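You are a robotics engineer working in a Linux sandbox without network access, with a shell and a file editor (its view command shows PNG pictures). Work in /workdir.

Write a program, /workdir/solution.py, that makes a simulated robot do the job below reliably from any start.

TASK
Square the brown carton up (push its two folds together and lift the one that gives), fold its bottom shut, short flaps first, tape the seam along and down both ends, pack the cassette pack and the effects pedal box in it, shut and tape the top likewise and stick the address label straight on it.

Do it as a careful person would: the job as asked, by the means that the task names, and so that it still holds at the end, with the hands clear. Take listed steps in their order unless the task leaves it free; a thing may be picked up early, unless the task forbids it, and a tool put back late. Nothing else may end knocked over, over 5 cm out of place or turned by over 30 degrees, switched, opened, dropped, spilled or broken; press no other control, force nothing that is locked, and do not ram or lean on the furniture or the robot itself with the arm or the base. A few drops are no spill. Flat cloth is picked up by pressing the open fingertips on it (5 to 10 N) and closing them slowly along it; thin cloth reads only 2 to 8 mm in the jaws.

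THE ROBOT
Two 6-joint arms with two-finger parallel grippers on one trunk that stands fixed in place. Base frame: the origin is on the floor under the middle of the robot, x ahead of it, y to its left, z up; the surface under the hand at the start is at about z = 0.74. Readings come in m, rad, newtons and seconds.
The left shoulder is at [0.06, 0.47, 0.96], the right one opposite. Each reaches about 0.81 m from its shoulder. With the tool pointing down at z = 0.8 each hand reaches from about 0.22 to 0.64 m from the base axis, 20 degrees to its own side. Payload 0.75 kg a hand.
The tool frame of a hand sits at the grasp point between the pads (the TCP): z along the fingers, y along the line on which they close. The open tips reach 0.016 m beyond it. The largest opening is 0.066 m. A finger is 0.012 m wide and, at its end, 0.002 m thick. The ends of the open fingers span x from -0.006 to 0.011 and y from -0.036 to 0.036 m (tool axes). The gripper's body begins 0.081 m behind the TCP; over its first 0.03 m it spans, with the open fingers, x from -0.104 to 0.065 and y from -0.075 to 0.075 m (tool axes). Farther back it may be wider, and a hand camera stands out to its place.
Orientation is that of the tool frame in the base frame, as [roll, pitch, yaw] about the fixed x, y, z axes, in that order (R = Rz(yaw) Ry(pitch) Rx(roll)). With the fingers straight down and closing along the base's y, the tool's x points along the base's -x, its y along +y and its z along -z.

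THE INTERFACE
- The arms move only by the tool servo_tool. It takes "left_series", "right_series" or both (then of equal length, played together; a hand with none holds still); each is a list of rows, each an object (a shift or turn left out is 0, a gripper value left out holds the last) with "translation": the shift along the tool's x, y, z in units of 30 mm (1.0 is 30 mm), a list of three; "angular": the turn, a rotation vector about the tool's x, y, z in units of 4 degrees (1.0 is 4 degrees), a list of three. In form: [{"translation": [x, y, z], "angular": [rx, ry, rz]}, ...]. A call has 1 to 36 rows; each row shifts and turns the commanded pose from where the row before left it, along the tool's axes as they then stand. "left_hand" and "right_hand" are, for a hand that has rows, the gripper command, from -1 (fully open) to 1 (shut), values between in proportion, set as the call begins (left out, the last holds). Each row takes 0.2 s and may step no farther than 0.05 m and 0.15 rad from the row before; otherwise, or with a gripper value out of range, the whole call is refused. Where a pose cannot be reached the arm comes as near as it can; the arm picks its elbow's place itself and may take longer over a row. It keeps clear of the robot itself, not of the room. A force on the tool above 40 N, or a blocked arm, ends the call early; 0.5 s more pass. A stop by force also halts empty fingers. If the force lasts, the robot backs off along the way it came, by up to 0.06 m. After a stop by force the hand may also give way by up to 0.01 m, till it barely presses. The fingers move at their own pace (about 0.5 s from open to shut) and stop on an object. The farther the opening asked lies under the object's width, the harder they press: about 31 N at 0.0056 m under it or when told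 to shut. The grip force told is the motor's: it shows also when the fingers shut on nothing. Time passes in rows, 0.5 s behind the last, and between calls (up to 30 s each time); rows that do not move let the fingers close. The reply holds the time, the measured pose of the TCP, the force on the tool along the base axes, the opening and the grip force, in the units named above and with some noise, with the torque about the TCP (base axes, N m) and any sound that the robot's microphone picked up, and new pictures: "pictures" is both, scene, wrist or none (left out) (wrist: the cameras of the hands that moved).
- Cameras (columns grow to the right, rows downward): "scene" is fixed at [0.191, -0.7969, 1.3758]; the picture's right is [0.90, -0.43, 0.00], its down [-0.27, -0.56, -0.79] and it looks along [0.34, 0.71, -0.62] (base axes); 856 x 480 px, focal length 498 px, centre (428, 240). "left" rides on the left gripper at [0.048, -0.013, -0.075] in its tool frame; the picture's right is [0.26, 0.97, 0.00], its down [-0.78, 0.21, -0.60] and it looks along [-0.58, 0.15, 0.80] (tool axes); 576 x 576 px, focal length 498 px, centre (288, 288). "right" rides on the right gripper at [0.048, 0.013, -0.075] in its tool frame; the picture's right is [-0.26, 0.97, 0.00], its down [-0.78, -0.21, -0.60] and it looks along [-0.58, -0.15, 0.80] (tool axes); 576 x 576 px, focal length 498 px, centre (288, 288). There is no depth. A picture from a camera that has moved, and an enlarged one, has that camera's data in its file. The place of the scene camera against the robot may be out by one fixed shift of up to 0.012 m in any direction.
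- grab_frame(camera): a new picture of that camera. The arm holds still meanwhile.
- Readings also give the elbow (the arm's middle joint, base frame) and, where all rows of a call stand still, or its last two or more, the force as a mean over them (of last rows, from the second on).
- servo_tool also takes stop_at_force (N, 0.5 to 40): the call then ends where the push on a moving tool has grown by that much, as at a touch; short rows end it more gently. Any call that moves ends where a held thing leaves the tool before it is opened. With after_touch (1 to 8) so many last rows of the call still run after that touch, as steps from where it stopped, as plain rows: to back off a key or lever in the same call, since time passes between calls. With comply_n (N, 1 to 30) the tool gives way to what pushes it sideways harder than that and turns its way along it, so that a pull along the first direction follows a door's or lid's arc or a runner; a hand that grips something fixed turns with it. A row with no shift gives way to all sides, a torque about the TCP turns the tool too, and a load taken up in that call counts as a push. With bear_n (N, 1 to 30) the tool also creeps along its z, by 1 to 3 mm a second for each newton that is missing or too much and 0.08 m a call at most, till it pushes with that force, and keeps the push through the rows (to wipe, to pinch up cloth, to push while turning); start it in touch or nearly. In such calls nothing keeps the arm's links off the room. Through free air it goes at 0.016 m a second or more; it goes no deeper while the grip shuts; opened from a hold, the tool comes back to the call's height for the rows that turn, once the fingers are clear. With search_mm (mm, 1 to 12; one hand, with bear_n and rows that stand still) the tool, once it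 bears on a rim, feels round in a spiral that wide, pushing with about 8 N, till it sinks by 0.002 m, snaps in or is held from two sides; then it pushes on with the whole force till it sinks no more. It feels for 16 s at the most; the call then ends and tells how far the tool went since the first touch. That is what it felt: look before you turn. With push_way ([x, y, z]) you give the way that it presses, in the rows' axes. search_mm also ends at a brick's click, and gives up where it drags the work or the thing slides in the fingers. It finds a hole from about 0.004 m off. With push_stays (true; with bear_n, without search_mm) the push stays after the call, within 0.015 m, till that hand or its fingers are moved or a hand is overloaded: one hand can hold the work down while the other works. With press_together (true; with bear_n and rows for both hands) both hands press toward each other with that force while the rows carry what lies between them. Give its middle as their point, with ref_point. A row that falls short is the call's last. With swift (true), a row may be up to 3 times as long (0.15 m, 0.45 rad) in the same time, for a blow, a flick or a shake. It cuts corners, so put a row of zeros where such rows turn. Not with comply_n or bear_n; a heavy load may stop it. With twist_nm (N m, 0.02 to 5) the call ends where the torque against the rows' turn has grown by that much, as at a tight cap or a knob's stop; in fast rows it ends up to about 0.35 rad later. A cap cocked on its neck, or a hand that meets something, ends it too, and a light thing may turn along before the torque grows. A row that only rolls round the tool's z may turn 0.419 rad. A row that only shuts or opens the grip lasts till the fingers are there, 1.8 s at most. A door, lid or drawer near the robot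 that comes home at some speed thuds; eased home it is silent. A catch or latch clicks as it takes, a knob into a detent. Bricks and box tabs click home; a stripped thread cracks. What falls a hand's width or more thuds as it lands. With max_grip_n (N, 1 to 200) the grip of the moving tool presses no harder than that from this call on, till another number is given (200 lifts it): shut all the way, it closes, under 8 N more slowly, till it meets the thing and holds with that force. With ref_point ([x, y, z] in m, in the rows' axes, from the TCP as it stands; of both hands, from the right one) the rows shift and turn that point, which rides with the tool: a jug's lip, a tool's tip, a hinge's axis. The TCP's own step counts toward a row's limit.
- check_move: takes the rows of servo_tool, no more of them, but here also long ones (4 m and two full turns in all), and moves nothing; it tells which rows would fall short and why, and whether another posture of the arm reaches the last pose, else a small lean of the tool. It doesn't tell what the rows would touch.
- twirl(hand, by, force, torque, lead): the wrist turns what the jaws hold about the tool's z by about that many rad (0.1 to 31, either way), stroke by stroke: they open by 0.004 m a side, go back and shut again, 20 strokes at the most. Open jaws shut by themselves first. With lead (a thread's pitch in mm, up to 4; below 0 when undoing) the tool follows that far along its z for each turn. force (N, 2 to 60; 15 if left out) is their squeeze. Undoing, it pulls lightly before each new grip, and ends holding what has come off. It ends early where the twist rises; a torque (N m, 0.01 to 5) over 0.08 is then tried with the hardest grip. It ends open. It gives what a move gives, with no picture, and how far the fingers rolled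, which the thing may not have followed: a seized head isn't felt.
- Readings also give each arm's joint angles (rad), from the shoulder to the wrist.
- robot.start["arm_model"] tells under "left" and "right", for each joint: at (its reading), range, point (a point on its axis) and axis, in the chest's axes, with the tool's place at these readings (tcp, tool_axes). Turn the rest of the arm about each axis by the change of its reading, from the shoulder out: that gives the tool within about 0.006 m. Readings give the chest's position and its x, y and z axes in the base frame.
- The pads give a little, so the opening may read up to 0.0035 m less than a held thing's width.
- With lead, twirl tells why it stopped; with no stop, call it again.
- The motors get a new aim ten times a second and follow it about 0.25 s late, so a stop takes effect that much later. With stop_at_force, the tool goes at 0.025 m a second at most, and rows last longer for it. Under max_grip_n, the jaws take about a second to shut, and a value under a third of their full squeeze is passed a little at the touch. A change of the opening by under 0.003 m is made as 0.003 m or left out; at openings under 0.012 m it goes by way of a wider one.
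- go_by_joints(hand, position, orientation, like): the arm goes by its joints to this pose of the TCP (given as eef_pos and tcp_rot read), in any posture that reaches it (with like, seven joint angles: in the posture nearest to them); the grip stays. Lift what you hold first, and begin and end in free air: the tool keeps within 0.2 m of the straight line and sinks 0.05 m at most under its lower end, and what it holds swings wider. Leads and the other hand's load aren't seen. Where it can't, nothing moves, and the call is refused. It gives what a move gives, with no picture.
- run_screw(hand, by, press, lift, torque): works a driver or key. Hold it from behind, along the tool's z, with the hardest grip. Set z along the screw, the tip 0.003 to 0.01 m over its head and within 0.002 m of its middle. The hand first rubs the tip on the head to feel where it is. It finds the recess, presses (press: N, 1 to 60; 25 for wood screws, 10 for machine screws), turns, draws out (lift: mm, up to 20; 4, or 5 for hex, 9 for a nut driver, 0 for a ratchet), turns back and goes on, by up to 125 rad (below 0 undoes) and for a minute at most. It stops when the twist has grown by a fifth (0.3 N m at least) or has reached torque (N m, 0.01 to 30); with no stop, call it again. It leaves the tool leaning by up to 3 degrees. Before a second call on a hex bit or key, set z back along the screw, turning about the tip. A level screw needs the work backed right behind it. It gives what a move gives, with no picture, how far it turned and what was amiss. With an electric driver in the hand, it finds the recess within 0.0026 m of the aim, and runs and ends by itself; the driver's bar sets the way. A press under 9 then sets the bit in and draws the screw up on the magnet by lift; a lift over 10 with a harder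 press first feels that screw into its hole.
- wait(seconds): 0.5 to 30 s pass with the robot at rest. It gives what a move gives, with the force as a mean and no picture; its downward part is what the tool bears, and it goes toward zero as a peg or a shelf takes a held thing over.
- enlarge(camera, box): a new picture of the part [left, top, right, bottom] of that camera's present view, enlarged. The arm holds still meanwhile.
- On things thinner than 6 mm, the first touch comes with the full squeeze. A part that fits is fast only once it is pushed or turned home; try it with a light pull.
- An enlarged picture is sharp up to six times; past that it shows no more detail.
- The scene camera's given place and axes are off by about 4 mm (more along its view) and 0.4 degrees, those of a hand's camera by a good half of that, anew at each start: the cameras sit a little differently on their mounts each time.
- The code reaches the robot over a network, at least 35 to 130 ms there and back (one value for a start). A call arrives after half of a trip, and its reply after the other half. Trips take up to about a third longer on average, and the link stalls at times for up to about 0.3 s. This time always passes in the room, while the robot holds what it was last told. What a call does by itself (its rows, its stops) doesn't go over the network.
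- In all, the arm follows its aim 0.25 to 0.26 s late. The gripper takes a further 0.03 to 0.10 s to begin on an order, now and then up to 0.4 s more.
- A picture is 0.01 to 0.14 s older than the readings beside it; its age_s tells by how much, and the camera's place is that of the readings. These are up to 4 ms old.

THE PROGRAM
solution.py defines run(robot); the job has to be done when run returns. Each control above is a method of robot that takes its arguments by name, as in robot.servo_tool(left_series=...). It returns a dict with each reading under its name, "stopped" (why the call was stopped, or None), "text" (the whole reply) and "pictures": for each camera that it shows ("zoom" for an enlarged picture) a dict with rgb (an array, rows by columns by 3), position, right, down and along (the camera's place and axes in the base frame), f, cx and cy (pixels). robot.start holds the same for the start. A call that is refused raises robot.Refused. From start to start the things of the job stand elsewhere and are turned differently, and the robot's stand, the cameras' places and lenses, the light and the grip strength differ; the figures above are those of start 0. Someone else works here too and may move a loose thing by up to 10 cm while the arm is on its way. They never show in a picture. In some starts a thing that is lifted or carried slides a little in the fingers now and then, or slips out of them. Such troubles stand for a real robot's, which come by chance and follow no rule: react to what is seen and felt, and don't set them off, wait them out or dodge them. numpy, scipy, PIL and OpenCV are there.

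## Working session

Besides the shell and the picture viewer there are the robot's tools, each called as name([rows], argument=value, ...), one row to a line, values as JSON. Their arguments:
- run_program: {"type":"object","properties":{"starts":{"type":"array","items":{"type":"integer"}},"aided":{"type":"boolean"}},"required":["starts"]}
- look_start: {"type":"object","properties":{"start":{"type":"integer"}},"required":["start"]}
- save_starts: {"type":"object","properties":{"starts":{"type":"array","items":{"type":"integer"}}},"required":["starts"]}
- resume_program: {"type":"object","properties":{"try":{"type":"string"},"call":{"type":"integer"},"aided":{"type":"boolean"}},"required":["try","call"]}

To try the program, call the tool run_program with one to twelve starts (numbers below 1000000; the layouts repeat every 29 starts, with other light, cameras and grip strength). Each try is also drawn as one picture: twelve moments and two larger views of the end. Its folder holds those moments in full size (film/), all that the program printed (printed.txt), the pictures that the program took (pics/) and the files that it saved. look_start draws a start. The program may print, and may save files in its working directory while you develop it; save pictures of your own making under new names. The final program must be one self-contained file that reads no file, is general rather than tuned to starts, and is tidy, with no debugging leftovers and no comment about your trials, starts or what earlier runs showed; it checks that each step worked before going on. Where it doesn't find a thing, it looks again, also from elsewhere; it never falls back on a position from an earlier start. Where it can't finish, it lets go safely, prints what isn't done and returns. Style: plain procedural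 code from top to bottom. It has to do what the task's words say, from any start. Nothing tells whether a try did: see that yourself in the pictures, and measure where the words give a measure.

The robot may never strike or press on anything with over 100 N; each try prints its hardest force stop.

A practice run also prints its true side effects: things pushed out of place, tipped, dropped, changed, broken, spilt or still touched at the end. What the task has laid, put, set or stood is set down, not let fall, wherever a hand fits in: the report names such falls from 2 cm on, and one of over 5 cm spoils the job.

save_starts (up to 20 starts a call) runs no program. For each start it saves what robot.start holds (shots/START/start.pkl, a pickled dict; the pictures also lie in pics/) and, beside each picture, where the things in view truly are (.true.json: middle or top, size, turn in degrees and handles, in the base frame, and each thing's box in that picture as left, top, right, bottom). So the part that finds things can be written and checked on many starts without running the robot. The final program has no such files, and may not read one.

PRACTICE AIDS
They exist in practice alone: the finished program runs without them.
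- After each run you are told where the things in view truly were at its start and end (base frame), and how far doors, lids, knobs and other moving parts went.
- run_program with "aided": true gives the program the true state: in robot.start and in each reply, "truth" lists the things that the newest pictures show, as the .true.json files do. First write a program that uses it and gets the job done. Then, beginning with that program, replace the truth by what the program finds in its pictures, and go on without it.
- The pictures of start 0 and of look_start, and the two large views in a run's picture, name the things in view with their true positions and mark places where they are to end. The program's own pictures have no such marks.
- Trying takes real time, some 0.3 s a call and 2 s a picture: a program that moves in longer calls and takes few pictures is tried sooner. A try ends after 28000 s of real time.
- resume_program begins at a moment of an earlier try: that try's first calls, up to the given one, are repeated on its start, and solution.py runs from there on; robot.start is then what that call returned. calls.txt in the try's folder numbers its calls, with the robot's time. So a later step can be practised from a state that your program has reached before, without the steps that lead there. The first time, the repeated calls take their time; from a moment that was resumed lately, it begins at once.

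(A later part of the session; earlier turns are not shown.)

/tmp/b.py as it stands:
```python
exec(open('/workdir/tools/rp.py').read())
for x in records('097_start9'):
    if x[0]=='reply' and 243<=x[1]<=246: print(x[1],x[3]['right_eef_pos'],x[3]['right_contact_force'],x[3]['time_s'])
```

```bash
cd /workdir; cat f/58_places* f/60_carry*
```

```text
# ---------------------------------------------------------------- choosing places
# A move is (hand, opening, poses).

LOOSE = (CARTON, *GOODS)


def nominal_gun():
    (p, R), (p2, R2) = gun_grip(np.zeros(3)), axes_of(np.zeros(3), GUN_HEIGHT)
    R = turn(R[:, 1], 2) @ R
    return R.T @ (p2 - p), R.T @ R2


def squaring_moves(pose):
    return [(LEFT, 0, [pinning(pose, -0.016, 0.035), pinning(pose, -0.016, 0), pinning(pose, 0.01, 0.003)]),
            (RIGHT, WIDE, [moved(lifting(pose, 0, 0.17), UP * 0.05), lifting(pose, 0, 0.17), *lifting_arc(pose, 0, 145)]),
            (RIGHT, WIDE, raising(vec(*pose[:3], 90), S.site))]


def working_moves(site):
    """What the hands do with the carton when it stands at the site."""
    moves = [(h, WIDE * (h == LEFT), flip_poses(h, flip_keys(site, site))) for h in HANDS]
    for rim in (BOTTOM_UP, UPRIGHT):
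        S.c, S.d, S.f = at_height(site, rim), heading(site[2]), heading(site[2] - 90)
        moves += [(LEFT, 0.04, [pinching(flap, -0.05, 0.075, 0), *swinging(flap, 0, SWING)]) for flap in FLAP_SIDE]
        moves += [(RIGHT, 0.033, [astride(wall, 0.09), astride(wall, -0.007)]) for wall in (NEAR, END_B)]
        moves += [(LEFT, WIDE, [creasing(*key) for key in CREASE]),
                  (RIGHT, 0, [poking(*key) for key in POKE]), (LEFT, WIDE, [holding(0.1, 0.09), holding(0.06, 0)]),
                  (LEFT, 0, [steadying(0.05, 0.04), steadying(0, 0)]), (RIGHT, 0.03, tape_way())]
    moves += [(RIGHT, WIDE, loading_way(name)) for name in GOODS]
    return moves + [(LEFT, 0.01, [laying(*key, 0) for key in LAY]), (RIGHT, 0.04, [dabbing(-0.05, 0.04), dabbing(0.05, 0)])]


def best_plan(h, opening, poses, skip):
    """The best postures for a move, and their worth: it is below 0 where the move leaves no margin."""
    def plan_worth(plan):
        return min(ease(h, plan) - 0.1, 10 * (clearance(h, plan, (*skip, 'arm', 'table'), opening).min() - 0.008),
                   5 * (0.598 - norm(links(h, plan)[3] - SHOULDER[h]).max()))
    return max(((plan, plan_worth(plan)) for plan in plans(h, poses)), key=lambda found: found[1], default=(None, -1))


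def worth(moves, skip=LOOSE):
    return min(best_plan(*move_, skip)[1] for move_ in moves)


def swept(moves):
    """The balls near the table that the arms fill in these moves."""
    balls = []
    for h, opening, poses in moves:
        plan = best_plan(h, opening, poses, LOOSE)[0]
        if plan is not None:
            centres, radii = arm_balls(h, plan, opening)
            balls += list(np.column_stack([centres.reshape(-1, 3), np.tile(radii, len(plan))]))
    return vec([ball for ball in balls if ball[2] - ball[3] < TABLE + 0.1]).reshape(-1, 4)


def lying_balls(pose, angles):
    """Points all over the lying carton, as it is opened to these angles."""
    faces = np.vstack([lying(vec(*pose[:3], angle))[0] for angle in angles])
    shares = grid(*[np.linspace(0, 1, 6)] * 2)
    points = faces[:, :1] + shares @ (faces[:, [1, 3]] - faces[:, :1])
    return np.pad(points.reshape(-1, 3), ((0, 0), (0, 1)))


def gap_to(balls, boxes):
    return min((box_distance(balls[:, :3], box) - balls[:, 3]).min() for box in boxes)


def fixed_boxes():
    return [box for name, boxes in S.things.items() if name not in LOOSE for box in boxes]


def edge_gap(points):
    """How far the points stay within the table's edges."""
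    return min(points[:, 0].min() - S.near_edge, S.left_edge - points[:, 1].max())


def site_balls(site):
    return balls_in(block(*axes_of(site), (-END, -0.1, 0), (END, 0.1, 0.1)), 0.02)


def choose_site():
    """The place at which both hands work best on the standing carton."""
    def site_worth(site):
        corners = placed(grid((-END, END), (-HALF_SHORT, HALF_SHORT), [0]), site)
        return min(worth(working_moves(site)), 10 * (edge_gap(corners) + 0.015),
                   10 * (gap_to(site_balls(site), fixed_boxes()) - 0.01))

    S.gun = nominal_gun()
    S.site = max(grid((0.42, 0.44, 0.45, 0.46, 0.475), (-0.12, -0.135, -0.15), (124, 130)), key=site_worth)


def squaring_room(pose):
    """The room for the left fingertips on the table, and for the walls as they are folded over."""
    return min(edge_gap(placed(vec([[0.025, -0.142, 0]]), pose)) - 0.003,
               gap_to(lying_balls(pose, (0, 100, 120, 138)), fixed_boxes()))


def best_pose(value, low, high, count):
    """Searches a range for the pose of the highest value. value(pose, best) may cut a hopeless case short."""
    best = (-np.inf, None)
    for k in range(count):
        near = 2 * k > count and best[1] is not None
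        pose = best[1] + S.rng.normal(0, 1.5 - k / count, 3) * vec(0.01, 0.01, 4) if near else S.rng.uniform(low, high)
        best = max(best, (value(pose, best[0]), pose), key=lambda found: found[0])
    return best


def dragging_roll(start, end):
    """The best roll of the right hand for sliding the flat carton, after its worth."""
    return max((worth([(RIGHT, WIDE, dragging_way(start, end, roll))]), roll) for roll in (0, 90, 180, 270))


def squaring_place():
    """The pose at which to open the flat carton: its present one if that will do."""
    def margin(pose):
        return min(squaring_room(pose), worth(squaring_moves(pose)) / 10 + 0.004, 0.02)

    def value(pose, best):
        cost = norm(pose[:2] - start[:2]) / 50 + abs(wrap(pose[2] - start[2])) / 25000
        if min(squaring_room(pose), 0.02) - cost < best or not postures(LEFT, *pinning(pose, 0.01, 0)):
            return -np.inf
        way = np.vstack([lying_balls(step, [0]) for step in sliding(start, pose)[2:]])
        found = min(margin(pose), gap_to(way, fixed_boxes()) + 0.005)
        return (min(found, dragging_roll(start, pose)[0] / 10 + 0.015) if found - cost > best else found) - cost

    start = S.pose[CARTON]
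    if margin(start) > 0.009:
        return start
    found, pose = best_pose(value, (0.41, -0.22, -128), (0.52, -0.05, -90), 500)
    return pose if found > margin(start) + 0.002 else start


def grips_on(name, pose, hands=HANDS):
    """The ways to take hold of one of the goods, best first: (worth, hand, turn, slant, cant)."""
    leans, found = [*product((0, 14, 28, 42, 55), [0]), *product((0, 28), (8, -8, 15, -15))], []
    for (slant, cant), h, by in product(leans, hands, (0, 180)):
        poses = [carrying(name, pose, z, by, slant, cant) for z in (0, 0.07)]
        if all(postures(h, *each) for each in poses):
            value = min(worth([(h, WIDE, poses)], [name]), 0.12) - slant / 1000 - abs(cant) / 120
            found.append((value, h, by, slant, cant))
    return sorted((each for each in found if each[0] > -0.15), reverse=True)


def carrying_way(name, end, grips):
    """The best way to move one of the goods: (worth, hand, the hand's pose at the thing, its poses on the way)."""
    best, start = (-1,), S.pose[name]
    for (value, h, by, slant, cant), by_then in product(grips, (0, 180)):
        pose_at = partial(carrying, name, by=by, slant=slant, cant=cant)
        poses = [pose_at(start, 0), pose_at(start, 0.07), *(carrying(name, end, z, by_then, slant) for z in (0.07, 0))]
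        twist = abs(wrap(end[2] + by_then - start[2] - by)) / 5000
        if value - twist > best[0] and all(postures(h, *pose) for pose in poses[2:]):
            value = min(value, worth([(h, WIDE, poses[2:])], [name]), worth([(h, WIDE, poses)], S.things)) - twist
            best = max(best, (value, h, pose_at, poses), key=lambda found: found[0])
    return best


def room_at(name, pose, zone):
    """How far one of the goods would stay from the zone (balls), the other things and the table's edges."""
    box = boxes_of(name, pose)[0]
    corners = faces_of(box).reshape(-1, 3)
    others = [other for key, boxes in S.things.items() if key != name for other in boxes]
    return min(gap_to(zone, [box]), gap_to(balls_in(box, 0.012), others) - 0.01, edge_gap(corners) + 0.01)


def loading_worth(name, pose):
    poses = [loading_grip(name, pose), loading_grip(name, pose, LOAD_LIFT)]
    value = worth([(RIGHT, WIDE, poses)], [name])
    return min(value, worth([(RIGHT, WIDE, poses + loading_way(name))])) if value > -1 else value


def handing_worth(name, pose):
    return max((value for value, *_ in grips_on(name, pose, [RIGHT])), default=-1)


def new_place(name, zone, use=None):
    """The margin that is left at the best place outside the zone for one of the goods, and that place.

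    use(name, pose) gives the worth of a place for what the right hand is to do next.
    """
    def value(pose, best):
        cost = 0.02 * norm(pose[:2] - S.pose[name][:2])
        margin = 0.02 if use else 0.03
        for limit in (lambda: room_at(name, pose, zone),
                      lambda: use(name, pose) / 10 + 0.008 if use else 1,
                      lambda: carrying_way(name, pose, grips)[0] / 10 + 0.02):
            if margin - cost > best:
                margin = min(margin, limit())
        return margin - cost

    grips = grips_on(name, S.pose[name])
    if not grips:
        raise Trouble(f'the {name} is out of reach')
    low = -0.75 if any(h == RIGHT for _, h, *_ in grips) else -0.05
    return best_pose(value, (S.near_edge, low, -90), (0.62, 0.2 if use else S.left_edge, 90), 1200)


def best_gun_grip():
    """The variant of gun_grip that keeps the wrist farthest from its limits."""
    def grip_worth(pose_at):
        return min(worth([(RIGHT, 0.05, [pose_at(S.pose[GUN], z) for z in (0.12, 0.03, 0)])], [GUN]), 0.12)
    return max((partial(gun_grip, back=back, cant=cant) for cant in (0, 3, -3, 6, -6) for back in (0, 0.8)), key=grip_worth)


def gun_return():
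    """The right hand's pose for laying the gun down, and the gun's. It is turned a little if the wrist needs that."""
    def return_worth(option):
        return min(worth([(RIGHT, 0.05, [moved(option[0], UP * 0.11), option[0]])], []), 0.1)

    poses = [S.pose[GUN] + vec(0, 0, by) for by in (0, 6, -6, 12, -12, 18)]
    return max(((with_gun(*axes_of(pose, GUN_HEIGHT))[:2], pose) for pose in poses), key=return_worth)


def label_way(pose, skew):
    return [*peeling(pose, skew), *(laying(*key, skew) for key in LAY)]


def label_skew():
    """The angle at which the left hand best takes the label and lays it on."""
    def skew_worth(skew):
        way = label_way(S.pose[LABEL], skew)
        peel, lay = worth([(LEFT, 0.03, way[:-len(LAY)])], [LABEL]), worth([(LEFT, 0, way[-len(LAY):])])
        return min(peel, lay, 0.12) + 0.15 * bool(plans(LEFT, way)) - abs(skew) / 1000
    return max(np.arange(-45, 46, 7.5), key=skew_worth)


# ---------------------------------------------------------------- picking up and setting down

WEIGHT = {PEDAL: 2.5, CASSETTE: 2.0, GUN: 2.5}


def has_moved(before, now):
    return norm((now - before)[:3] * vec(1, 1, 0.002)) > 0.02


def reach_for(h, name, poses_at, opening):
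    """Takes the hand to the first of its poses at a thing, and gives them anew after a look from there."""
    before = S.pose[name]
    approach(h, *poses_at(before), grip_to=opening)
    if name == CARTON and len(before) > 3:
        look_at_carton(h)
    else:
        look_again(name, h)
    if has_moved(before, S.pose[name]):
        raise Trouble(f'the {name} is not where it was')
    poses = poses_at(S.pose[name])
    if norm(aim(h)[0] - poses[0][0]) > 0.03:
        approach(h, *poses, grip_to=opening)
    return poses


def close_on(h, what, width, tolerance):
    """Shuts the jaws, and opens them again if they have not met a thing of this width."""
    opening = S.width[h]
    grip(h, 0)
    if abs(S.width[h] - width) > tolerance:
        grip(h, opening)
        raise Trouble(f'the {h} hand missed the {what}')
    S.gripped[h] = S.width[h]


def pick(h, name, pose_at, opening, width, onward=()):
    """Grips a thing. pose_at(pose, z) gives the hand's pose at z over its grip."""
    _, near, down, *_ = reach_for(h, name, lambda pose: [*(pose_at(pose, z) for z in (0.065, 0.035, 0)), *onward], opening)
    move(h, near)
    settle(h)
    move(h, down, step=0.01)
    close_on(h, name, width, 0.005)
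    balls = in_tool(h, np.vstack([balls_in(box, 0.014) for box in S.things.pop(name)]))
    take_up(h, balls, WEIGHT[name], balls[:, :3].mean(0))
    S.held[h] = name, down, opening


def haul(h, end):
    """Carries a thing over to a pose, as low as is safe."""
    for z in (0.03, 0.06, 0.1, 0.15, 0.2):
        poses = [(at_height(aim(h)[0], end[0][2] + z), aim(h)[1]), moved(end, UP * z)]
        plan = follow(h, S.goal[h], path(h, *poses))
        if is_smooth(plan) and clearance(h, plan[len(path(h, poses[0])) - 1:]).min() > 0.012:
            return move(h, *poses)
    shift(h, UP * max(end[0][2] + 0.1 - aim(h)[0][2], 0))
    approach(h, moved(end, UP * 0.1), end)


def set_down(h, end, pose):
    """Sets the held thing down at its new pose, for which the hand has to be at the end pose."""
    haul(h, end)
    move(h, moved(end, UP * 0.015))
    settle(h)
    move(h, moved(end, -UP * 0.002), step=0.005)
    name, _, opening = S.held.pop(h)
    take_up(h)
    note(name, pose)
    move(h, end, end, grip=opening)
    shift(h, UP * 0.07, step=0.015)
    look_again(name, h)


def carry(name, place):
    """Moves one of the goods to a place."""
    value, *way = carrying_way(name, place, grips_on(name, S.pose[name]))
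    if value < -0.2:
        raise Trouble(f'the {name} cannot be moved')
    h, pose_at, poses = way
    park(OTHER[h])
    pick(h, name, pose_at, WIDE, GOODS[name][1] - 0.0015, poses[1:])
    set_down(h, poses[-1], place)
    park(h)


def make_room(zone):
    """Moves the goods that stand in the zone out of it."""
    for _ in range(4):
        gaps = {name: gap_to(zone, S.things[name]) for name in GOODS if name in S.things}
        options = [(*new_place(name, zone), name) for name, gap in gaps.items() if gap < 0.008]
        options = [option for option in options if option[0] > gaps[option[2]] + 0.003]
        if not options:
            return
        _, place, name = max(options, key=lambda option: option[0])
        carry(name, place)


def let_go():
    """Ends all pushing, puts back what is still held, and takes both hands away."""
    for h in HANDS:
        S.gripped[h] = 0
        play({h: [where(h)] * 2})
    for h in HANDS:
        if h in S.held and S.width[h] > 0.012:
            name, pose, _ = S.held[h]
            set_down(h, *(gun_return() if name == GUN else (pose, S.pose[name])))
        elif h in S.held:
            name = S.held.pop(h)[0]
            note(name, vec(*where(h)[0][:2], S.pose[name][2]))
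        take_up(h)
        if clearance(h, S.q[h], ['arm', 'trunk'])[0] < S.gap:
            move(h, aim(h), aim(h), grip=max(S.width[h], 0.02))
            draw_out(h)
    for h in HANDS:
        park(h)


def give_up():
    """Lets go as well as the arms can."""
    for _ in range(3):
        try:
            return let_go()
        except (Trouble, S.robot.Refused) as trouble:
            print(f'The hands are not clear yet, since {trouble}.')


def draw_out(h):
    """Draws the fingers back along their length, or else upward, till they are clear of everything."""
    for _ in range(8):
        if clearance(h, S.q[h], ['arm', 'trunk'])[0] > S.gap or not back_off(h, 0.025, along=1.0):
            return


def check_table():
    """Looks whether everything on the table is still where it was."""
    for h in HANDS:
        park(h)
    view = picture(SCENE)
    for name in [name for name in (GUN, LABEL, *GOODS) if name in S.things]:
        if resembles(view, name, S.pose[name]) is False:
            look_again(name)
    if len(S.pose[CARTON]) == 3:
        look_again(CARTON)
    else:
        look_at_carton(expect=None if is_taped() else dict(list(enumerate(S.pose[CARTON]))[4:]))


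def attempt(step, *details, tries=4):
    """Does a step, and begins it afresh when it has gone wrong."""
    for tried in range(1, tries + 1):
        try:
            if tried > 1:
                let_go()
                check_table()
            return step(*details)
        except Trouble as trouble:
            if tried == tries:
                raise
            print(f'Trying again, since {trouble}.')
```

```bash
cd /workdir; cat f/62_square* f/64_fold* f/66_tape*
```

```text
# ---------------------------------------------------------------- squaring the carton up

def lay_out():
    """Clears the table's middle, and slides the flat carton to where both hands can open it."""
    for _ in range(3):
        start, place = S.pose[CARTON], squaring_place()
        make_room(np.vstack([swept(squaring_moves(place) + working_moves(S.site)), site_balls(S.site),
                             lying_balls(place, (100, 120, 140)), *(lying_balls(pose, [0]) for pose in sliding(start, place))]))
        if place is start:
            return
        twist = dragging_roll(start, place)[1]
        _, *way = reach_for(RIGHT, CARTON, lambda pose: dragging_way(pose, place, twist), WIDE)
        move(RIGHT, dragging(S.pose[CARTON], twist, 0.012), way[0], step=0.006)
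        move(RIGHT, *way[1:], step=0.008, spin=3)
        move(RIGHT, dragging(place, twist), dragging(place, twist, 0.07), step=0.015)
        note(CARTON, place)
        look_again(CARTON, RIGHT)
        if norm((S.pose[CARTON] - place) * vec(1, 1, 0.002)) < 0.008:
            return


def pin_lower_flap():
    """The left fingertips go in between the carton's layers and hold the lower one down."""
    _, table, _ = reach_for(LEFT, CARTON, lambda pose: squaring_moves(pose)[0][2], 0)
    pose = S.pose[CARTON]
    move(LEFT, moved(table, UP * 0.01), step=0.01)
    off = feel(LEFT, table, -UP * 4)
    move(LEFT, moved(pinning(pose, -0.014, 0.009), off), moved(pinning(pose, -0.01, 0.0062), off), step=0.003)
    settle(LEFT, 0.001)
    move(LEFT, moved(pinning(pose, 0.003, 0.0062), off), moved(pinning(pose, 0.009, 0.003), off), step=0.003)
    press(LEFT, -UP * 7)


def opening_angle(expected):
    """How far the lying carton is open, or None if it does not look open."""
    view, spread = close_up(at_height(S.pose[CARTON], TABLE + 0.07), 0.25), vec(0.004, 0.004, 2, 4)
    guesses = [vec(*S.pose[CARTON][:3], expected + by) for by in (-20, -10, 0, 10, 20) if expected + by > 15]
    pose, _, quality = best_fit([view], lying, guesses, spread, CARTON)
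    if quality < GOOD_FIT or pose[3] < 15:
        return None
    note_carton(pose)
    return pose[3]


def lift_fold():
    """The right hand gets under fold C, and pushes it toward fold A and up."""
    pose = S.pose[CARTON]
    start = max(pose[3] - 15, 0) if len(pose) > 3 else 0
    hover, beside = moved(lifting(pose, start, 0.17), UP * 0.05), lifting(pose, start, 0.17)
    if start:
        hover = moved(beside, heading(pose[2]) * 0.05)
    approach(RIGHT, hover, beside, *lifting_arc(pose, start, 145), grip_to=WIDE)
    if start:
        return move(RIGHT, beside, lifting(pose, start), step=0.012)
    look_again(CARTON, RIGHT)
    pose, S.contact[RIGHT] = S.pose[CARTON], vec(0, -0.034, TIP)
    move(RIGHT, moved(lifting(pose, 0, 0.165), UP * 0.01), step=0.01)
    off = feel(RIGHT, lifting(pose, 0, 0.165), -UP * 4)
    move(RIGHT, (*moved(lifting(pose, 0, 0.162), off), -UP), (*moved(lifting(pose, 0, 0.136), off), -UP), step=0.004)
    move(RIGHT, *lifting_arc(pose, 0, 55), step=0.006)
    take_up(RIGHT)
    if opening_angle(50) is None:
        move(RIGHT, *lifting_arc(pose, 55, 0), beside, hover, step=0.01)
        raise Trouble('the carton did not open')


def square_up():
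    """Opens the carton, and folds it over so far that it springs back to a right angle."""
    if len(S.pose[CARTON]) == 3:
        lay_out()
        park(RIGHT)
    elif S.pose[CARTON][3] > 88:
        return
    pin_lower_flap()
    lift_fold()
    angle = S.pose[CARTON][3]
    for _ in range(8):
        pose = S.pose[CARTON]
        move(RIGHT, *lifting_arc(pose, angle - 5, S.over_fold), step=0.012)
        pause(10)
        back = S.over_fold - 72
        move(RIGHT, *lifting_arc(pose, S.over_fold, back), step=0.012)
        angle = opening_angle(S.over_fold - 48)
        if angle is None:
            raise Trouble('the carton got away from the hands')
        if angle > 88.5:
            break
        S.over_fold = min(S.over_fold + max(0.65 * (90 - angle), 1.2), 150)
    shift(RIGHT, heading(pose[2]) * 0.07 + UP * 0.02)
    move(LEFT, pinning(pose, 0.008, 0.008), pinning(pose, -0.025, 0.035), step=0.008)
    draw_out(LEFT)
    park(LEFT)
    if abs(look_at_carton()[3] - 90) > 6:
        raise Trouble('the carton does not stay square')


def stand_up():
    """Stands the squared carton on its top flaps."""
    if len(S.pose[CARTON]) > 4:
        return
    poses = reach_for(RIGHT, CARTON, lambda pose: raising(pose, S.site), WIDE * 0.7)
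    move(RIGHT, *poses[1:3], step=0.015)
    settle(RIGHT)
    move(RIGHT, poses[3], step=0.008)
    close_on(RIGHT, 'carton', 0.003, 0.0025)
    shear = 90 - S.pose[CARTON][3]
    move(RIGHT, *poses[4:-1], step=0.015, spin=4)
    settle(RIGHT)
    move(RIGHT, poses[-1], step=0.005)
    S.rim = BOTTOM_UP
    note_carton(vec(*S.site, shear, 0, 0, 0, 0))
    leave_wall()
    look_at_carton(RIGHT)


# ---------------------------------------------------------------- folding the flaps

def pinch_wall(wall):
    def poses_at(pose):
        return [astride(wall, z, pose[wall]) for z in (0.11, 0.09, 0.07, -0.007)]

    _, over, *down = reach_for(RIGHT, CARTON, poses_at, 0.04)
    move(RIGHT, over)
    settle(RIGHT)
    move(RIGHT, *down, step=0.015)
    close_on(RIGHT, 'carton', 0.003, 0.0025)


def leave_wall():
    press(RIGHT, NO_FORCE)
    grip(RIGHT, 0.033)
    shift(RIGHT, UP * 0.117, step=0.015)


def recentre():
    """Slides the open carton back to its site."""
    pose = S.pose[CARTON].copy()
    by = vec(*(S.site - pose[:3])[:2], wrap(S.site[2] - pose[2]))
    if norm(by * vec(1, 1, 0.002)) < 0.012:
        return
    pinch_wall(NEAR)
    note_carton(vec(*S.site, *pose[3:]))
    move(RIGHT, moved(aim(RIGHT), UP * 0.006), astride(NEAR, -0.001), astride(NEAR, -0.007), step=0.005, spin=2)
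    leave_wall()
    look_at_carton(RIGHT)


def fold_end_a():
    """Creases the short flap at end A against its wall, so that it stays down. The right hand holds end B."""
    if S.pose[CARTON][END_A] > 70:
        return
    recentre()
    pinch_wall(END_B)
    press(RIGHT, -UP * 10)
    approach(LEFT, *(creasing(*key) for key in CREASE), grip_to=WIDE)
    move(LEFT, creasing(*CREASE[1]))
    settle(LEFT)
    move(LEFT, *(creasing(*key) for key in between(CREASE[1:], 4)))
    for opening in (0.052, 0.04, 0.028, 0.016):
        grip(LEFT, opening)
        move(LEFT, creasing(0.93 * opening - 0.002, -0.032, 22, opening))
    pause(12)
    out = [(0.016, -0.032, 22), (0.045, -0.03, 22), (0.04, 0.03, 25), (0, 0.06, 35), (-0.05, 0.09, 40)]
    move(LEFT, *(creasing(*key, 0.055) for key in between(out, 3)), grip=0.055)
    if look_at_carton(LEFT, expect={END_A: 95})[END_A] < 70:
        raise Trouble('a short flap does not stay down')


def take_flap(flap):
    """The left hand pinches a long flap."""
    def poses_at(pose):
        return [pinching(flap, -0.05, 0.075), pinching(flap, -0.012, 0.064), *swinging(flap, pose[flap], SWING)]

    _, before, on, *_ = reach_for(LEFT, CARTON, poses_at, 0.04)
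    move(LEFT, before)
    settle(LEFT)
    move(LEFT, on, step=0.01)
    close_on(LEFT, 'flap', 0.003, 0.0025)


def swing(flap, start, end):
    move(LEFT, *((*pose, -UP * 6) for pose in swinging(flap, start, end)), spin=4)


def leave_flap(flap):
    pause(8)
    swing(flap, SWING, 48)
    press(LEFT, NO_FORCE)
    move(LEFT, aim(LEFT), aim(LEFT), grip=0.018)
    shift(LEFT, -aim(LEFT)[1][:, 2] * 0.075, step=0.012)
    if look_at_carton(LEFT, expect={flap: 45, END_B: 87})[flap] < 34:
        raise Trouble('a long flap springs back too far')


def fold_end_b():
    """The right hand holds the short flap at end B down while the left one folds the far flap over it."""
    if min(S.pose[CARTON][[FAR, END_B]]) > 34:
        return
    take_flap(FAR)
    swing(FAR, S.pose[CARTON][FAR], 0)
    if S.force[RIGHT].any():
        leave_wall()
    approach(RIGHT, *(poking(*key) for key in POKE), grip_to=0)
    move(RIGHT, poking(*POKE[1]))
    settle(RIGHT)
    move(RIGHT, *(poking(*key) for key in between(POKE[1:], 4)))
    swing(FAR, 0, 45)
    move(RIGHT, *(poking(*key) for key in between(POKE[-1:] + UNPOKE, 3)))
    shift(RIGHT, -S.d * 0.04 - S.f * 0.05 + UP * 0.04)
    swing(FAR, 45, SWING)
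    park(RIGHT)
    leave_flap(FAR)
    if S.pose[CARTON][END_B] < 34:
        raise Trouble('a short flap came up again')


def fold_near_flap():
    take_flap(NEAR)
    swing(NEAR, S.pose[CARTON][NEAR], SWING)
    leave_flap(NEAR)


def hold_shut():
    """The left hand presses both long flaps down."""
    reach_for(LEFT, CARTON, lambda pose: [holding(0.11, 0.1), holding(0.06, 0.065), holding(0.06, 0)], WIDE)
    move(LEFT, holding(0.06, 0.065))
    settle(LEFT)
    move(LEFT, holding(0.06, 0.015), step=0.008)
    move(LEFT, (*holding(0.06, 0), -UP * 15), step=0.004, grip=0.05)
    if lag(LEFT)[2] < -0.012 or min(look_at_carton(expect={NEAR: 88, FAR: 88})[[NEAR, FAR]]) < 72:
        raise Trouble('the long flaps do not lie flat')
    S.pose[CARTON][4:] = 90
    note_carton(S.pose[CARTON])


def fold_flaps():
    attempt(fold_end_a)
    attempt(fold_end_b)
    attempt(fold_near_flap)


# ---------------------------------------------------------------- taping

def see_gun():
    """Measures how the gun sits in the right hand."""
    (p, R), (origin, axes), model = where(RIGHT), S.gun, gun_model()

    def seat(x):
        Q = rot(np.radians(x[3:]))
        return Q @ origin + x[:3], Q @ axes

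    def shape(x):
        return [p + (seat(x)[0] + part @ seat(x)[1].T) @ R.T for part in model]

    views = [close_up(p + R @ (origin + axes @ ROLL), 0.16), picture(RIGHT)]
    guesses = [vec(0, 0, 0, 0, by, 0) for by in (-16, -8, 0, 8, 16)]
    x, _, quality = best_fit(views, shape, guesses, (0.002, 0.001, 0.002, 1, 4, 1), GUN)
    if quality < GOOD_FIT:
        raise Trouble('the tape gun is not in the hand as it should be')
    S.gun = origin, axes = seat(x)
    take_up(RIGHT, np.vstack([balls_in(box, 0.02) for box in gun_boxes(origin, axes)]), WEIGHT[GUN], origin + axes @ vec(0.04, -0.01, 0))
    S.contact[RIGHT] = origin + axes @ ROLLER


def roll(*keys, off=NO_FORCE, step=0.005):
    move(RIGHT, *(moved(taping(*key), off) for key in keys), step=step, spin=4)


def take_gun():
    pose_at = best_gun_grip()
    pick(RIGHT, GUN, pose_at, 0.05, 0.024, [pose_at(S.pose[GUN], z) for z in (0.03, 0.12)])
    (p, R), (origin, axes) = where(RIGHT), axes_of(S.pose[GUN], GUN_HEIGHT)
    S.gun = R.T @ (origin - p), R.T @ axes
    move(RIGHT, pose_at(S.pose[GUN], 0.03), pose_at(S.pose[GUN], 0.12), step=0.012)
    see_gun()


def get_ready_to_tape():
    """The left hand holds the flaps shut, and the right one brings the gun's roller to end B."""
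    hold_shut()
    take_gun()
    approach(RIGHT, taping(-0.17, 0.09, 80), *tape_way())
    see_gun()
    roll((-0.17, 0.025, 80), (-0.15, -0.02, 110), (-0.135, -0.05, 125), step=0.01)
    settle(RIGHT)
    see_gun()


def run_tape():
    """Runs the tape up end B, along the seam and down end A, and cuts it."""
    at, r = END + ROLLER_RADIUS, ROLLER_RADIUS
    press(LEFT, -UP * 18)
    roll((-at - 0.008, -0.055, 125))
    wall = feel(RIGHT, taping(-at, -0.055, 125), S.d * 5.5)
    roll((-at, -0.01, 125, 5.5, 1), (-at, -0.01, 125), (-at - 0.003, 0.01, 115), (-END - 0.005, 0.022, 95), (-0.098, 0.02, 80), off=wall)
    top = feel(RIGHT, moved(taping(-0.098, r, 80), wall), -UP * 7)
    roll((-0.05, r, 74, 1, -7), (0.01, r, 70, 1, -7), off=wall + top)

    move(LEFT, holding(0.06, 0), holding(0.06, 0.008), holding(0.075, 0.02), holding(0.12, 0.03), step=0.006)
    approach(LEFT, steadying(0.045, 0.035), steadying(0, 0.01), steadying(0, 0), grip_to=0)
    move(LEFT, steadying(0, 0.01), step=0.012)
    move(LEFT, steadying(0, 0), (*steadying(0, 0), -UP * 22), step=0.005)

    roll((0.06, r, 56, 1, -9), (0.098, r, 45, 1, -9), (0.098, r, 45), (0.105, 0.024, 42), (END + 0.024, 0.02, 38),
         (at + 0.012, -0.012, 32), off=wall + top)
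    wall = top + feel(RIGHT, moved(taping(at, -0.012, 32), top), -S.d * 5.5)
    S.heard = ''
    roll((at, -0.035, 28, -5.5, -1), (at, -0.055, 25, -5.5, -1), (at, -0.055, 35, -4), (at, -0.055, 55, -4), off=wall)
    if 'snap' not in S.heard:
        roll((at, -0.06, 65, -4), (at, -0.06, 55, -4), off=wall)
    roll((at, -0.055, 55), (at + 0.015, -0.06, 55), (at + 0.028, -0.065, 55), off=wall)
    if 'snap' not in S.heard:
        raise Trouble('the tape was not cut')

    move(LEFT, steadying(0, 0), steadying(0.01, 0.025), steadying(0.08, 0.09), step=0.01)
    park(LEFT)
    roll(*TAPE_EXIT, step=0.02)


def put_gun_back():
    see_gun()
    end, _ = gun_return()
    approach(RIGHT, moved(end, UP * 0.11), end)
    see_gun()
    set_down(RIGHT, *gun_return())


def tape_seam():
    attempt(get_ready_to_tape)
    run_tape()
    put_gun_back()
    park(RIGHT)
    S.taped.append(S.rim)
    look_at_carton()
    if min(tape_shares()) < 0.5:
        S.taped.remove(S.rim)
        raise Trouble('the tape does not lie along the seam and down both ends')
```

```bash
cd /workdir; cat f/68_pack* f/90_run*; cat b.py; ls x tools; cat tools/lg.sh tools/ls.sh tools/sweep.sh
```

```text
# ---------------------------------------------------------------- turning over and packing

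def turn_over():
    """Both hands clamp the carton by its ends and roll it onto its taped bottom."""
    make_room(swept(working_moves(S.site)[:2]))
    pose = look_at_carton()
    keys = flip_keys(pose, S.site)
    for h, above in ((RIGHT, UP * 0.08 - S.f * 0.05), (LEFT, UP * 0.1)):
        poses = [each[:2] for each in flip_poses(h, keys)]
        approach(h, moved(poses[0], above), *poses, grip_to=WIDE * (h == LEFT))
        move(h, poses[0], step=0.015)
    if has_moved(pose, look_at_carton()):
        raise Trouble('the carton is not where it was')
    keys = flip_keys(S.pose[CARTON], S.site)[1:]
    for h in HANDS:
        move(h, flip_poses(h, keys)[0], step=0.01)
        settle(h)
    steps = [4, 4, 6, 6] + [4] * 9 + [16, 4, 4]
    rows = [row for a, b, count in zip(keys, keys[1:], steps) for row in between([a, b], count)]
    play({h: flip_poses(h, rows[:-8]) for h in HANDS})
    play({h: flip_poses(h, rows[-8:]) for h in HANDS})
    S.rim = UPRIGHT
    note_carton(vec(*S.site, 0, 0, 0, 0, 0))
    move(LEFT, moved(aim(LEFT), S.d * 0.005 + UP * 0.05), moved(aim(LEFT), S.d * 0.04 + UP * 0.17))
    shift(RIGHT, -S.f * 0.08 - S.d * 0.02 + UP * 0.2)
    for h in HANDS:
        park(h)
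    look_at_carton()


def bring_near(name):
    """Moves one of the goods, from hand to hand if need be, to where the right hand can load it from."""
    zone = site_balls(S.pose[CARTON])
    for need in (0.02, -0.03, -0.05, -0.06):
        if loading_worth(name, S.pose[name]) > need:
            return
        margin, place = new_place(name, zone, loading_worth)
        if margin < 0.003:
            margin, place = max((margin, place), new_place(name, zone, handing_worth), key=lambda found: found[0])
        if margin < -0.008:
            break
        carry(name, place)
    raise Trouble(f'the {name} cannot be brought near the carton')


def pack(name):
    """The right hand sets one of the goods on the carton's floor."""
    look_again(name)
    recentre()
    bring_near(name)
    pick(RIGHT, name, partial(loading_grip, name), WIDE, GOODS[name][1] - 0.0015,
         [loading_grip(name, S.pose[name], LOAD_LIFT), *loading_way(name)])
    move(RIGHT, loading_grip(name, S.pose[name], 0.03), loading_grip(name, S.pose[name], LOAD_LIFT))
    look_at_carton()
    way = loading_way(name)
    move(RIGHT, way[0])
    settle(RIGHT)
    move(RIGHT, *way[1:], step=0.008)
    if lag(RIGHT)[2] < -0.01:
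        move(RIGHT, *way[::-1], step=0.008)
        raise Trouble(f'the {name} did not go down to the floor')
    del S.held[RIGHT]
    take_up(RIGHT)
    move(RIGHT, way[-1], way[-1], grip=WIDE)
    move(RIGHT, moved(way[-1], UP * 0.04), moved(way[-1], UP * 0.19 + S.f * 0.005), step=0.012)
    park(RIGHT)
    look_at_carton()
    if not is_packed(name):
        locate(name)
        raise Trouble(f'the {name} is not in the carton')


# ---------------------------------------------------------------- the label

def take_label():
    """The left hand peels the label off its feeder."""
    look_again(LABEL)
    S.skew = label_skew()
    way = label_way if plans(LEFT, label_way(S.pose[LABEL], S.skew)) else peeling
    reach_for(LEFT, LABEL, lambda pose: way(pose, S.skew), 0.03)
    _, before, on, *peel, lifted = peeling(S.pose[LABEL], S.skew)
    move(LEFT, before, step=0.01)
    settle(LEFT)
    move(LEFT, on, step=0.005)
    grip(LEFT, 0)
    move(LEFT, *peel, step=0.005)
    move(LEFT, lifted)
    look_at_carton()
    bring(LEFT, *(laying(*key, S.skew) for key in LAY))
    if resembles(close_up(S.things[LABEL][0][0], 0.16), LABEL, S.pose[LABEL]):
        raise Trouble('the label is still on its feeder')


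def stick_label():
    """The left hand lays the label on, and the right one presses it down."""
    settle(LEFT)
    move(LEFT, *(laying(*key, S.skew) for key in LAY[1:]), step=0.005)
    approach(RIGHT, dabbing(-0.05, 0.06), dabbing(-0.045, 0), dabbing(0.05, 0), grip_to=0.04)
    dab(-0.045, False)
    move(LEFT, laying(0.043, 0.016, S.skew), grip=0.012)
    move(LEFT, laying(0.05, 0.018, S.skew), laying(0.11, 0.018, S.skew), step=0.004)
    move(LEFT, laying(0.17, 0.08, S.skew), step=0.012)
    park(LEFT)
    for s in (-0.02, 0.005, 0.028, 0.05):
        dab(s)
    move(RIGHT, dabbing(0.05, 0.08))
    park(RIGHT)


def dab(s, lift=True):
    if S.force[RIGHT].any():
        shift(RIGHT, UP * 0.012, step=0.006)
    move(RIGHT, dabbing(s, 0.012), step=0.012)
    move(RIGHT, dabbing(s, 0), (*dabbing(s, 0), -UP * 8), step=0.005)
    if lift:
        move(RIGHT, dabbing(s, 0), dabbing(s, 0.012), step=0.006)


def label_on_carton():
    """The label's place along and across the carton's top, and its angle to the seam."""
    def shape(pose):
        return [part + UP * (S.rim + TOP - FEEDER_TOP) for part in shape_of(LABEL)(pose)]

    pose = look_at_carton()
    view, _ = sight_of(patch(np.linspace(-0.06, 0.06, 7), np.linspace(-0.07, 0, 5), [TOP]), UP)
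    guesses = [vec(*on_carton(s, LABEL_SIDE, 0)[:2], pose[2] + by) for s in (-0.015, 0, 0.015) for by in (-10, 0, 10)]
    label, _, quality = best_fit([view], shape, guesses, (0.008, 0.008, 5), CARTON)
    sheet = placed(grid(np.linspace(-0.05, 0.05, 7), (-0.033, 0.033), [S.rim + TOP]), label)
    if quality < GOOD_FIT or sample(colours(view)['white'], project(view, sheet)).mean() < 0.3:
        raise Trouble('the label is not on the carton')
    middle = at_height(label, S.rim) - S.c
    return middle @ S.d, middle @ S.f, label[2] - pose[2]


# ---------------------------------------------------------------- the job

def get_to_know_the_table():
    calibrate()
    survey()
    choose_site()


def open_carton():
    attempt(square_up)
    attempt(stand_up)


def shut_and_tape():
    fold_flaps()
    attempt(tape_seam, tries=2)


def pack_goods():
    attempt(turn_over)
    for name in GOODS:
        attempt(pack, name)


def label_carton():
    attempt(take_label)
    stick_label()
    if abs(label_on_carton()[2]) > 6:
        raise Trouble('the label is not straight')
    for h in HANDS:
        park(h)


def run(robot):
    steps = [('finding the things', get_to_know_the_table), ('squaring the carton up', open_carton),
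             ('shutting and taping the bottom', shut_and_tape), ('packing the goods', pack_goods),
             ('shutting and taping the top', shut_and_tape), ('sticking the label on', label_carton)]
    wake(robot)
    for k, (_, step) in enumerate(steps):
        try:
            step()
        except Exception as trouble:
            print(f'Stopped, since {trouble}. Not done: {", ".join(name for name, _ in steps[k:])}.')
            return give_up()
    print('The carton is packed, taped and labelled.')
#!/usr/bin/env python3
# b.py [-r RUN NAME[:k]] extra files   |   b.py final
import sys,glob,pickle,base64,py_compile
a=sys.argv[1:]; s=''.join(open(f).read() for f in sorted(glob.glob('/workdir/f/*.py')))
def records(run):
    f=open(glob.glob(f'/workdir/runs/{run}*')[0]+'/rec.pkl','rb')
    try:
        while True: yield pickle.load(f)
    except EOFError: pass
if a!=['final']:
    res=''
    if a and a[0]=='-r':
        name,k=(a[2].split(':')+['0'])[:2]; got=[x for x in records(a[1]) if x[0]=='call' and x[2]==name][int(k)]
        res=base64.b64encode(pickle.dumps((got[1],got[3]))).decode(); print('resume at call',got[1]); a=a[3:]
    s+=open('/workdir/x/dev.py').read()+open('/workdir/x/hooks.py').read()+''.join(open('/workdir/'+f).read() for f in a)+f'RESUME={res!r}\n'+open('/workdir/x/dev2.py').read()
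open('/workdir/solution.py','w').write(s.rstrip('\n')+'\n'); py_compile.compile('/workdir/solution.py',doraise=True)
tools:
cal.py
cal2.py
cal3.py
coll.py
colr.py
dev.py
dry.py
e.py
fplan.py
fr.py
last.sh
lay.py
lg.sh
lplan.py
ls.sh
mont.py
ov.py
plan.py
rd.py
rp.py
st.py
stiff.py
stiff2.py
stiff3.py
sweep.sh
top.py
tplan.py
tplan2.py
v1.py
v2.py
w1.py
w2.py

x:
a.py
b.py
c1.py
c2.py
dev.py
dev2.py
hooks.py
id.py
pb.py
q1.py
#!/bin/bash
# lg.sh [lastN pics] [cols] [width] : log of the newest run + montage of its last pictures
d=$(ls -d /workdir/runs/*/ | sort | tail -1); echo $d; cat $d/log.txt $d/printed.txt | cut -c1-${W:-200} | tail -${T:-70}
[ -n "$1" ] && python3 /workdir/tools/mont.py /workdir/view/a.png ${2:-3} ${3:-480} $(ls $d/pics/*.png | grep -v '/000_' | tail -$1)
exit 0
#!/bin/bash
# ls.sh RUN [pattern] : the notable lines of each try of a run
for d in /workdir/runs/$1_*/; do echo "== $d"; grep -E "${2:-TROUBLE|!!|GAVE|END|site|off |tape \[|label \[|packed|Error|locate}" $d/log.txt | cut -c1-${W:-170}; cat $d/printed.txt | cut -c1-200; done
#!/bin/bash
# sweep.sh SEED [layouts]
s=$1; shift; L=${@:-$(seq 0 28)}; export OMP_NUM_THREADS=1 OPENBLAS_NUM_THREADS=1
echo $L | tr ' ' '\n' | xargs -P2 -n1 python3 /workdir/tools/dry.py -m $s 2>&1 | sort -n
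```

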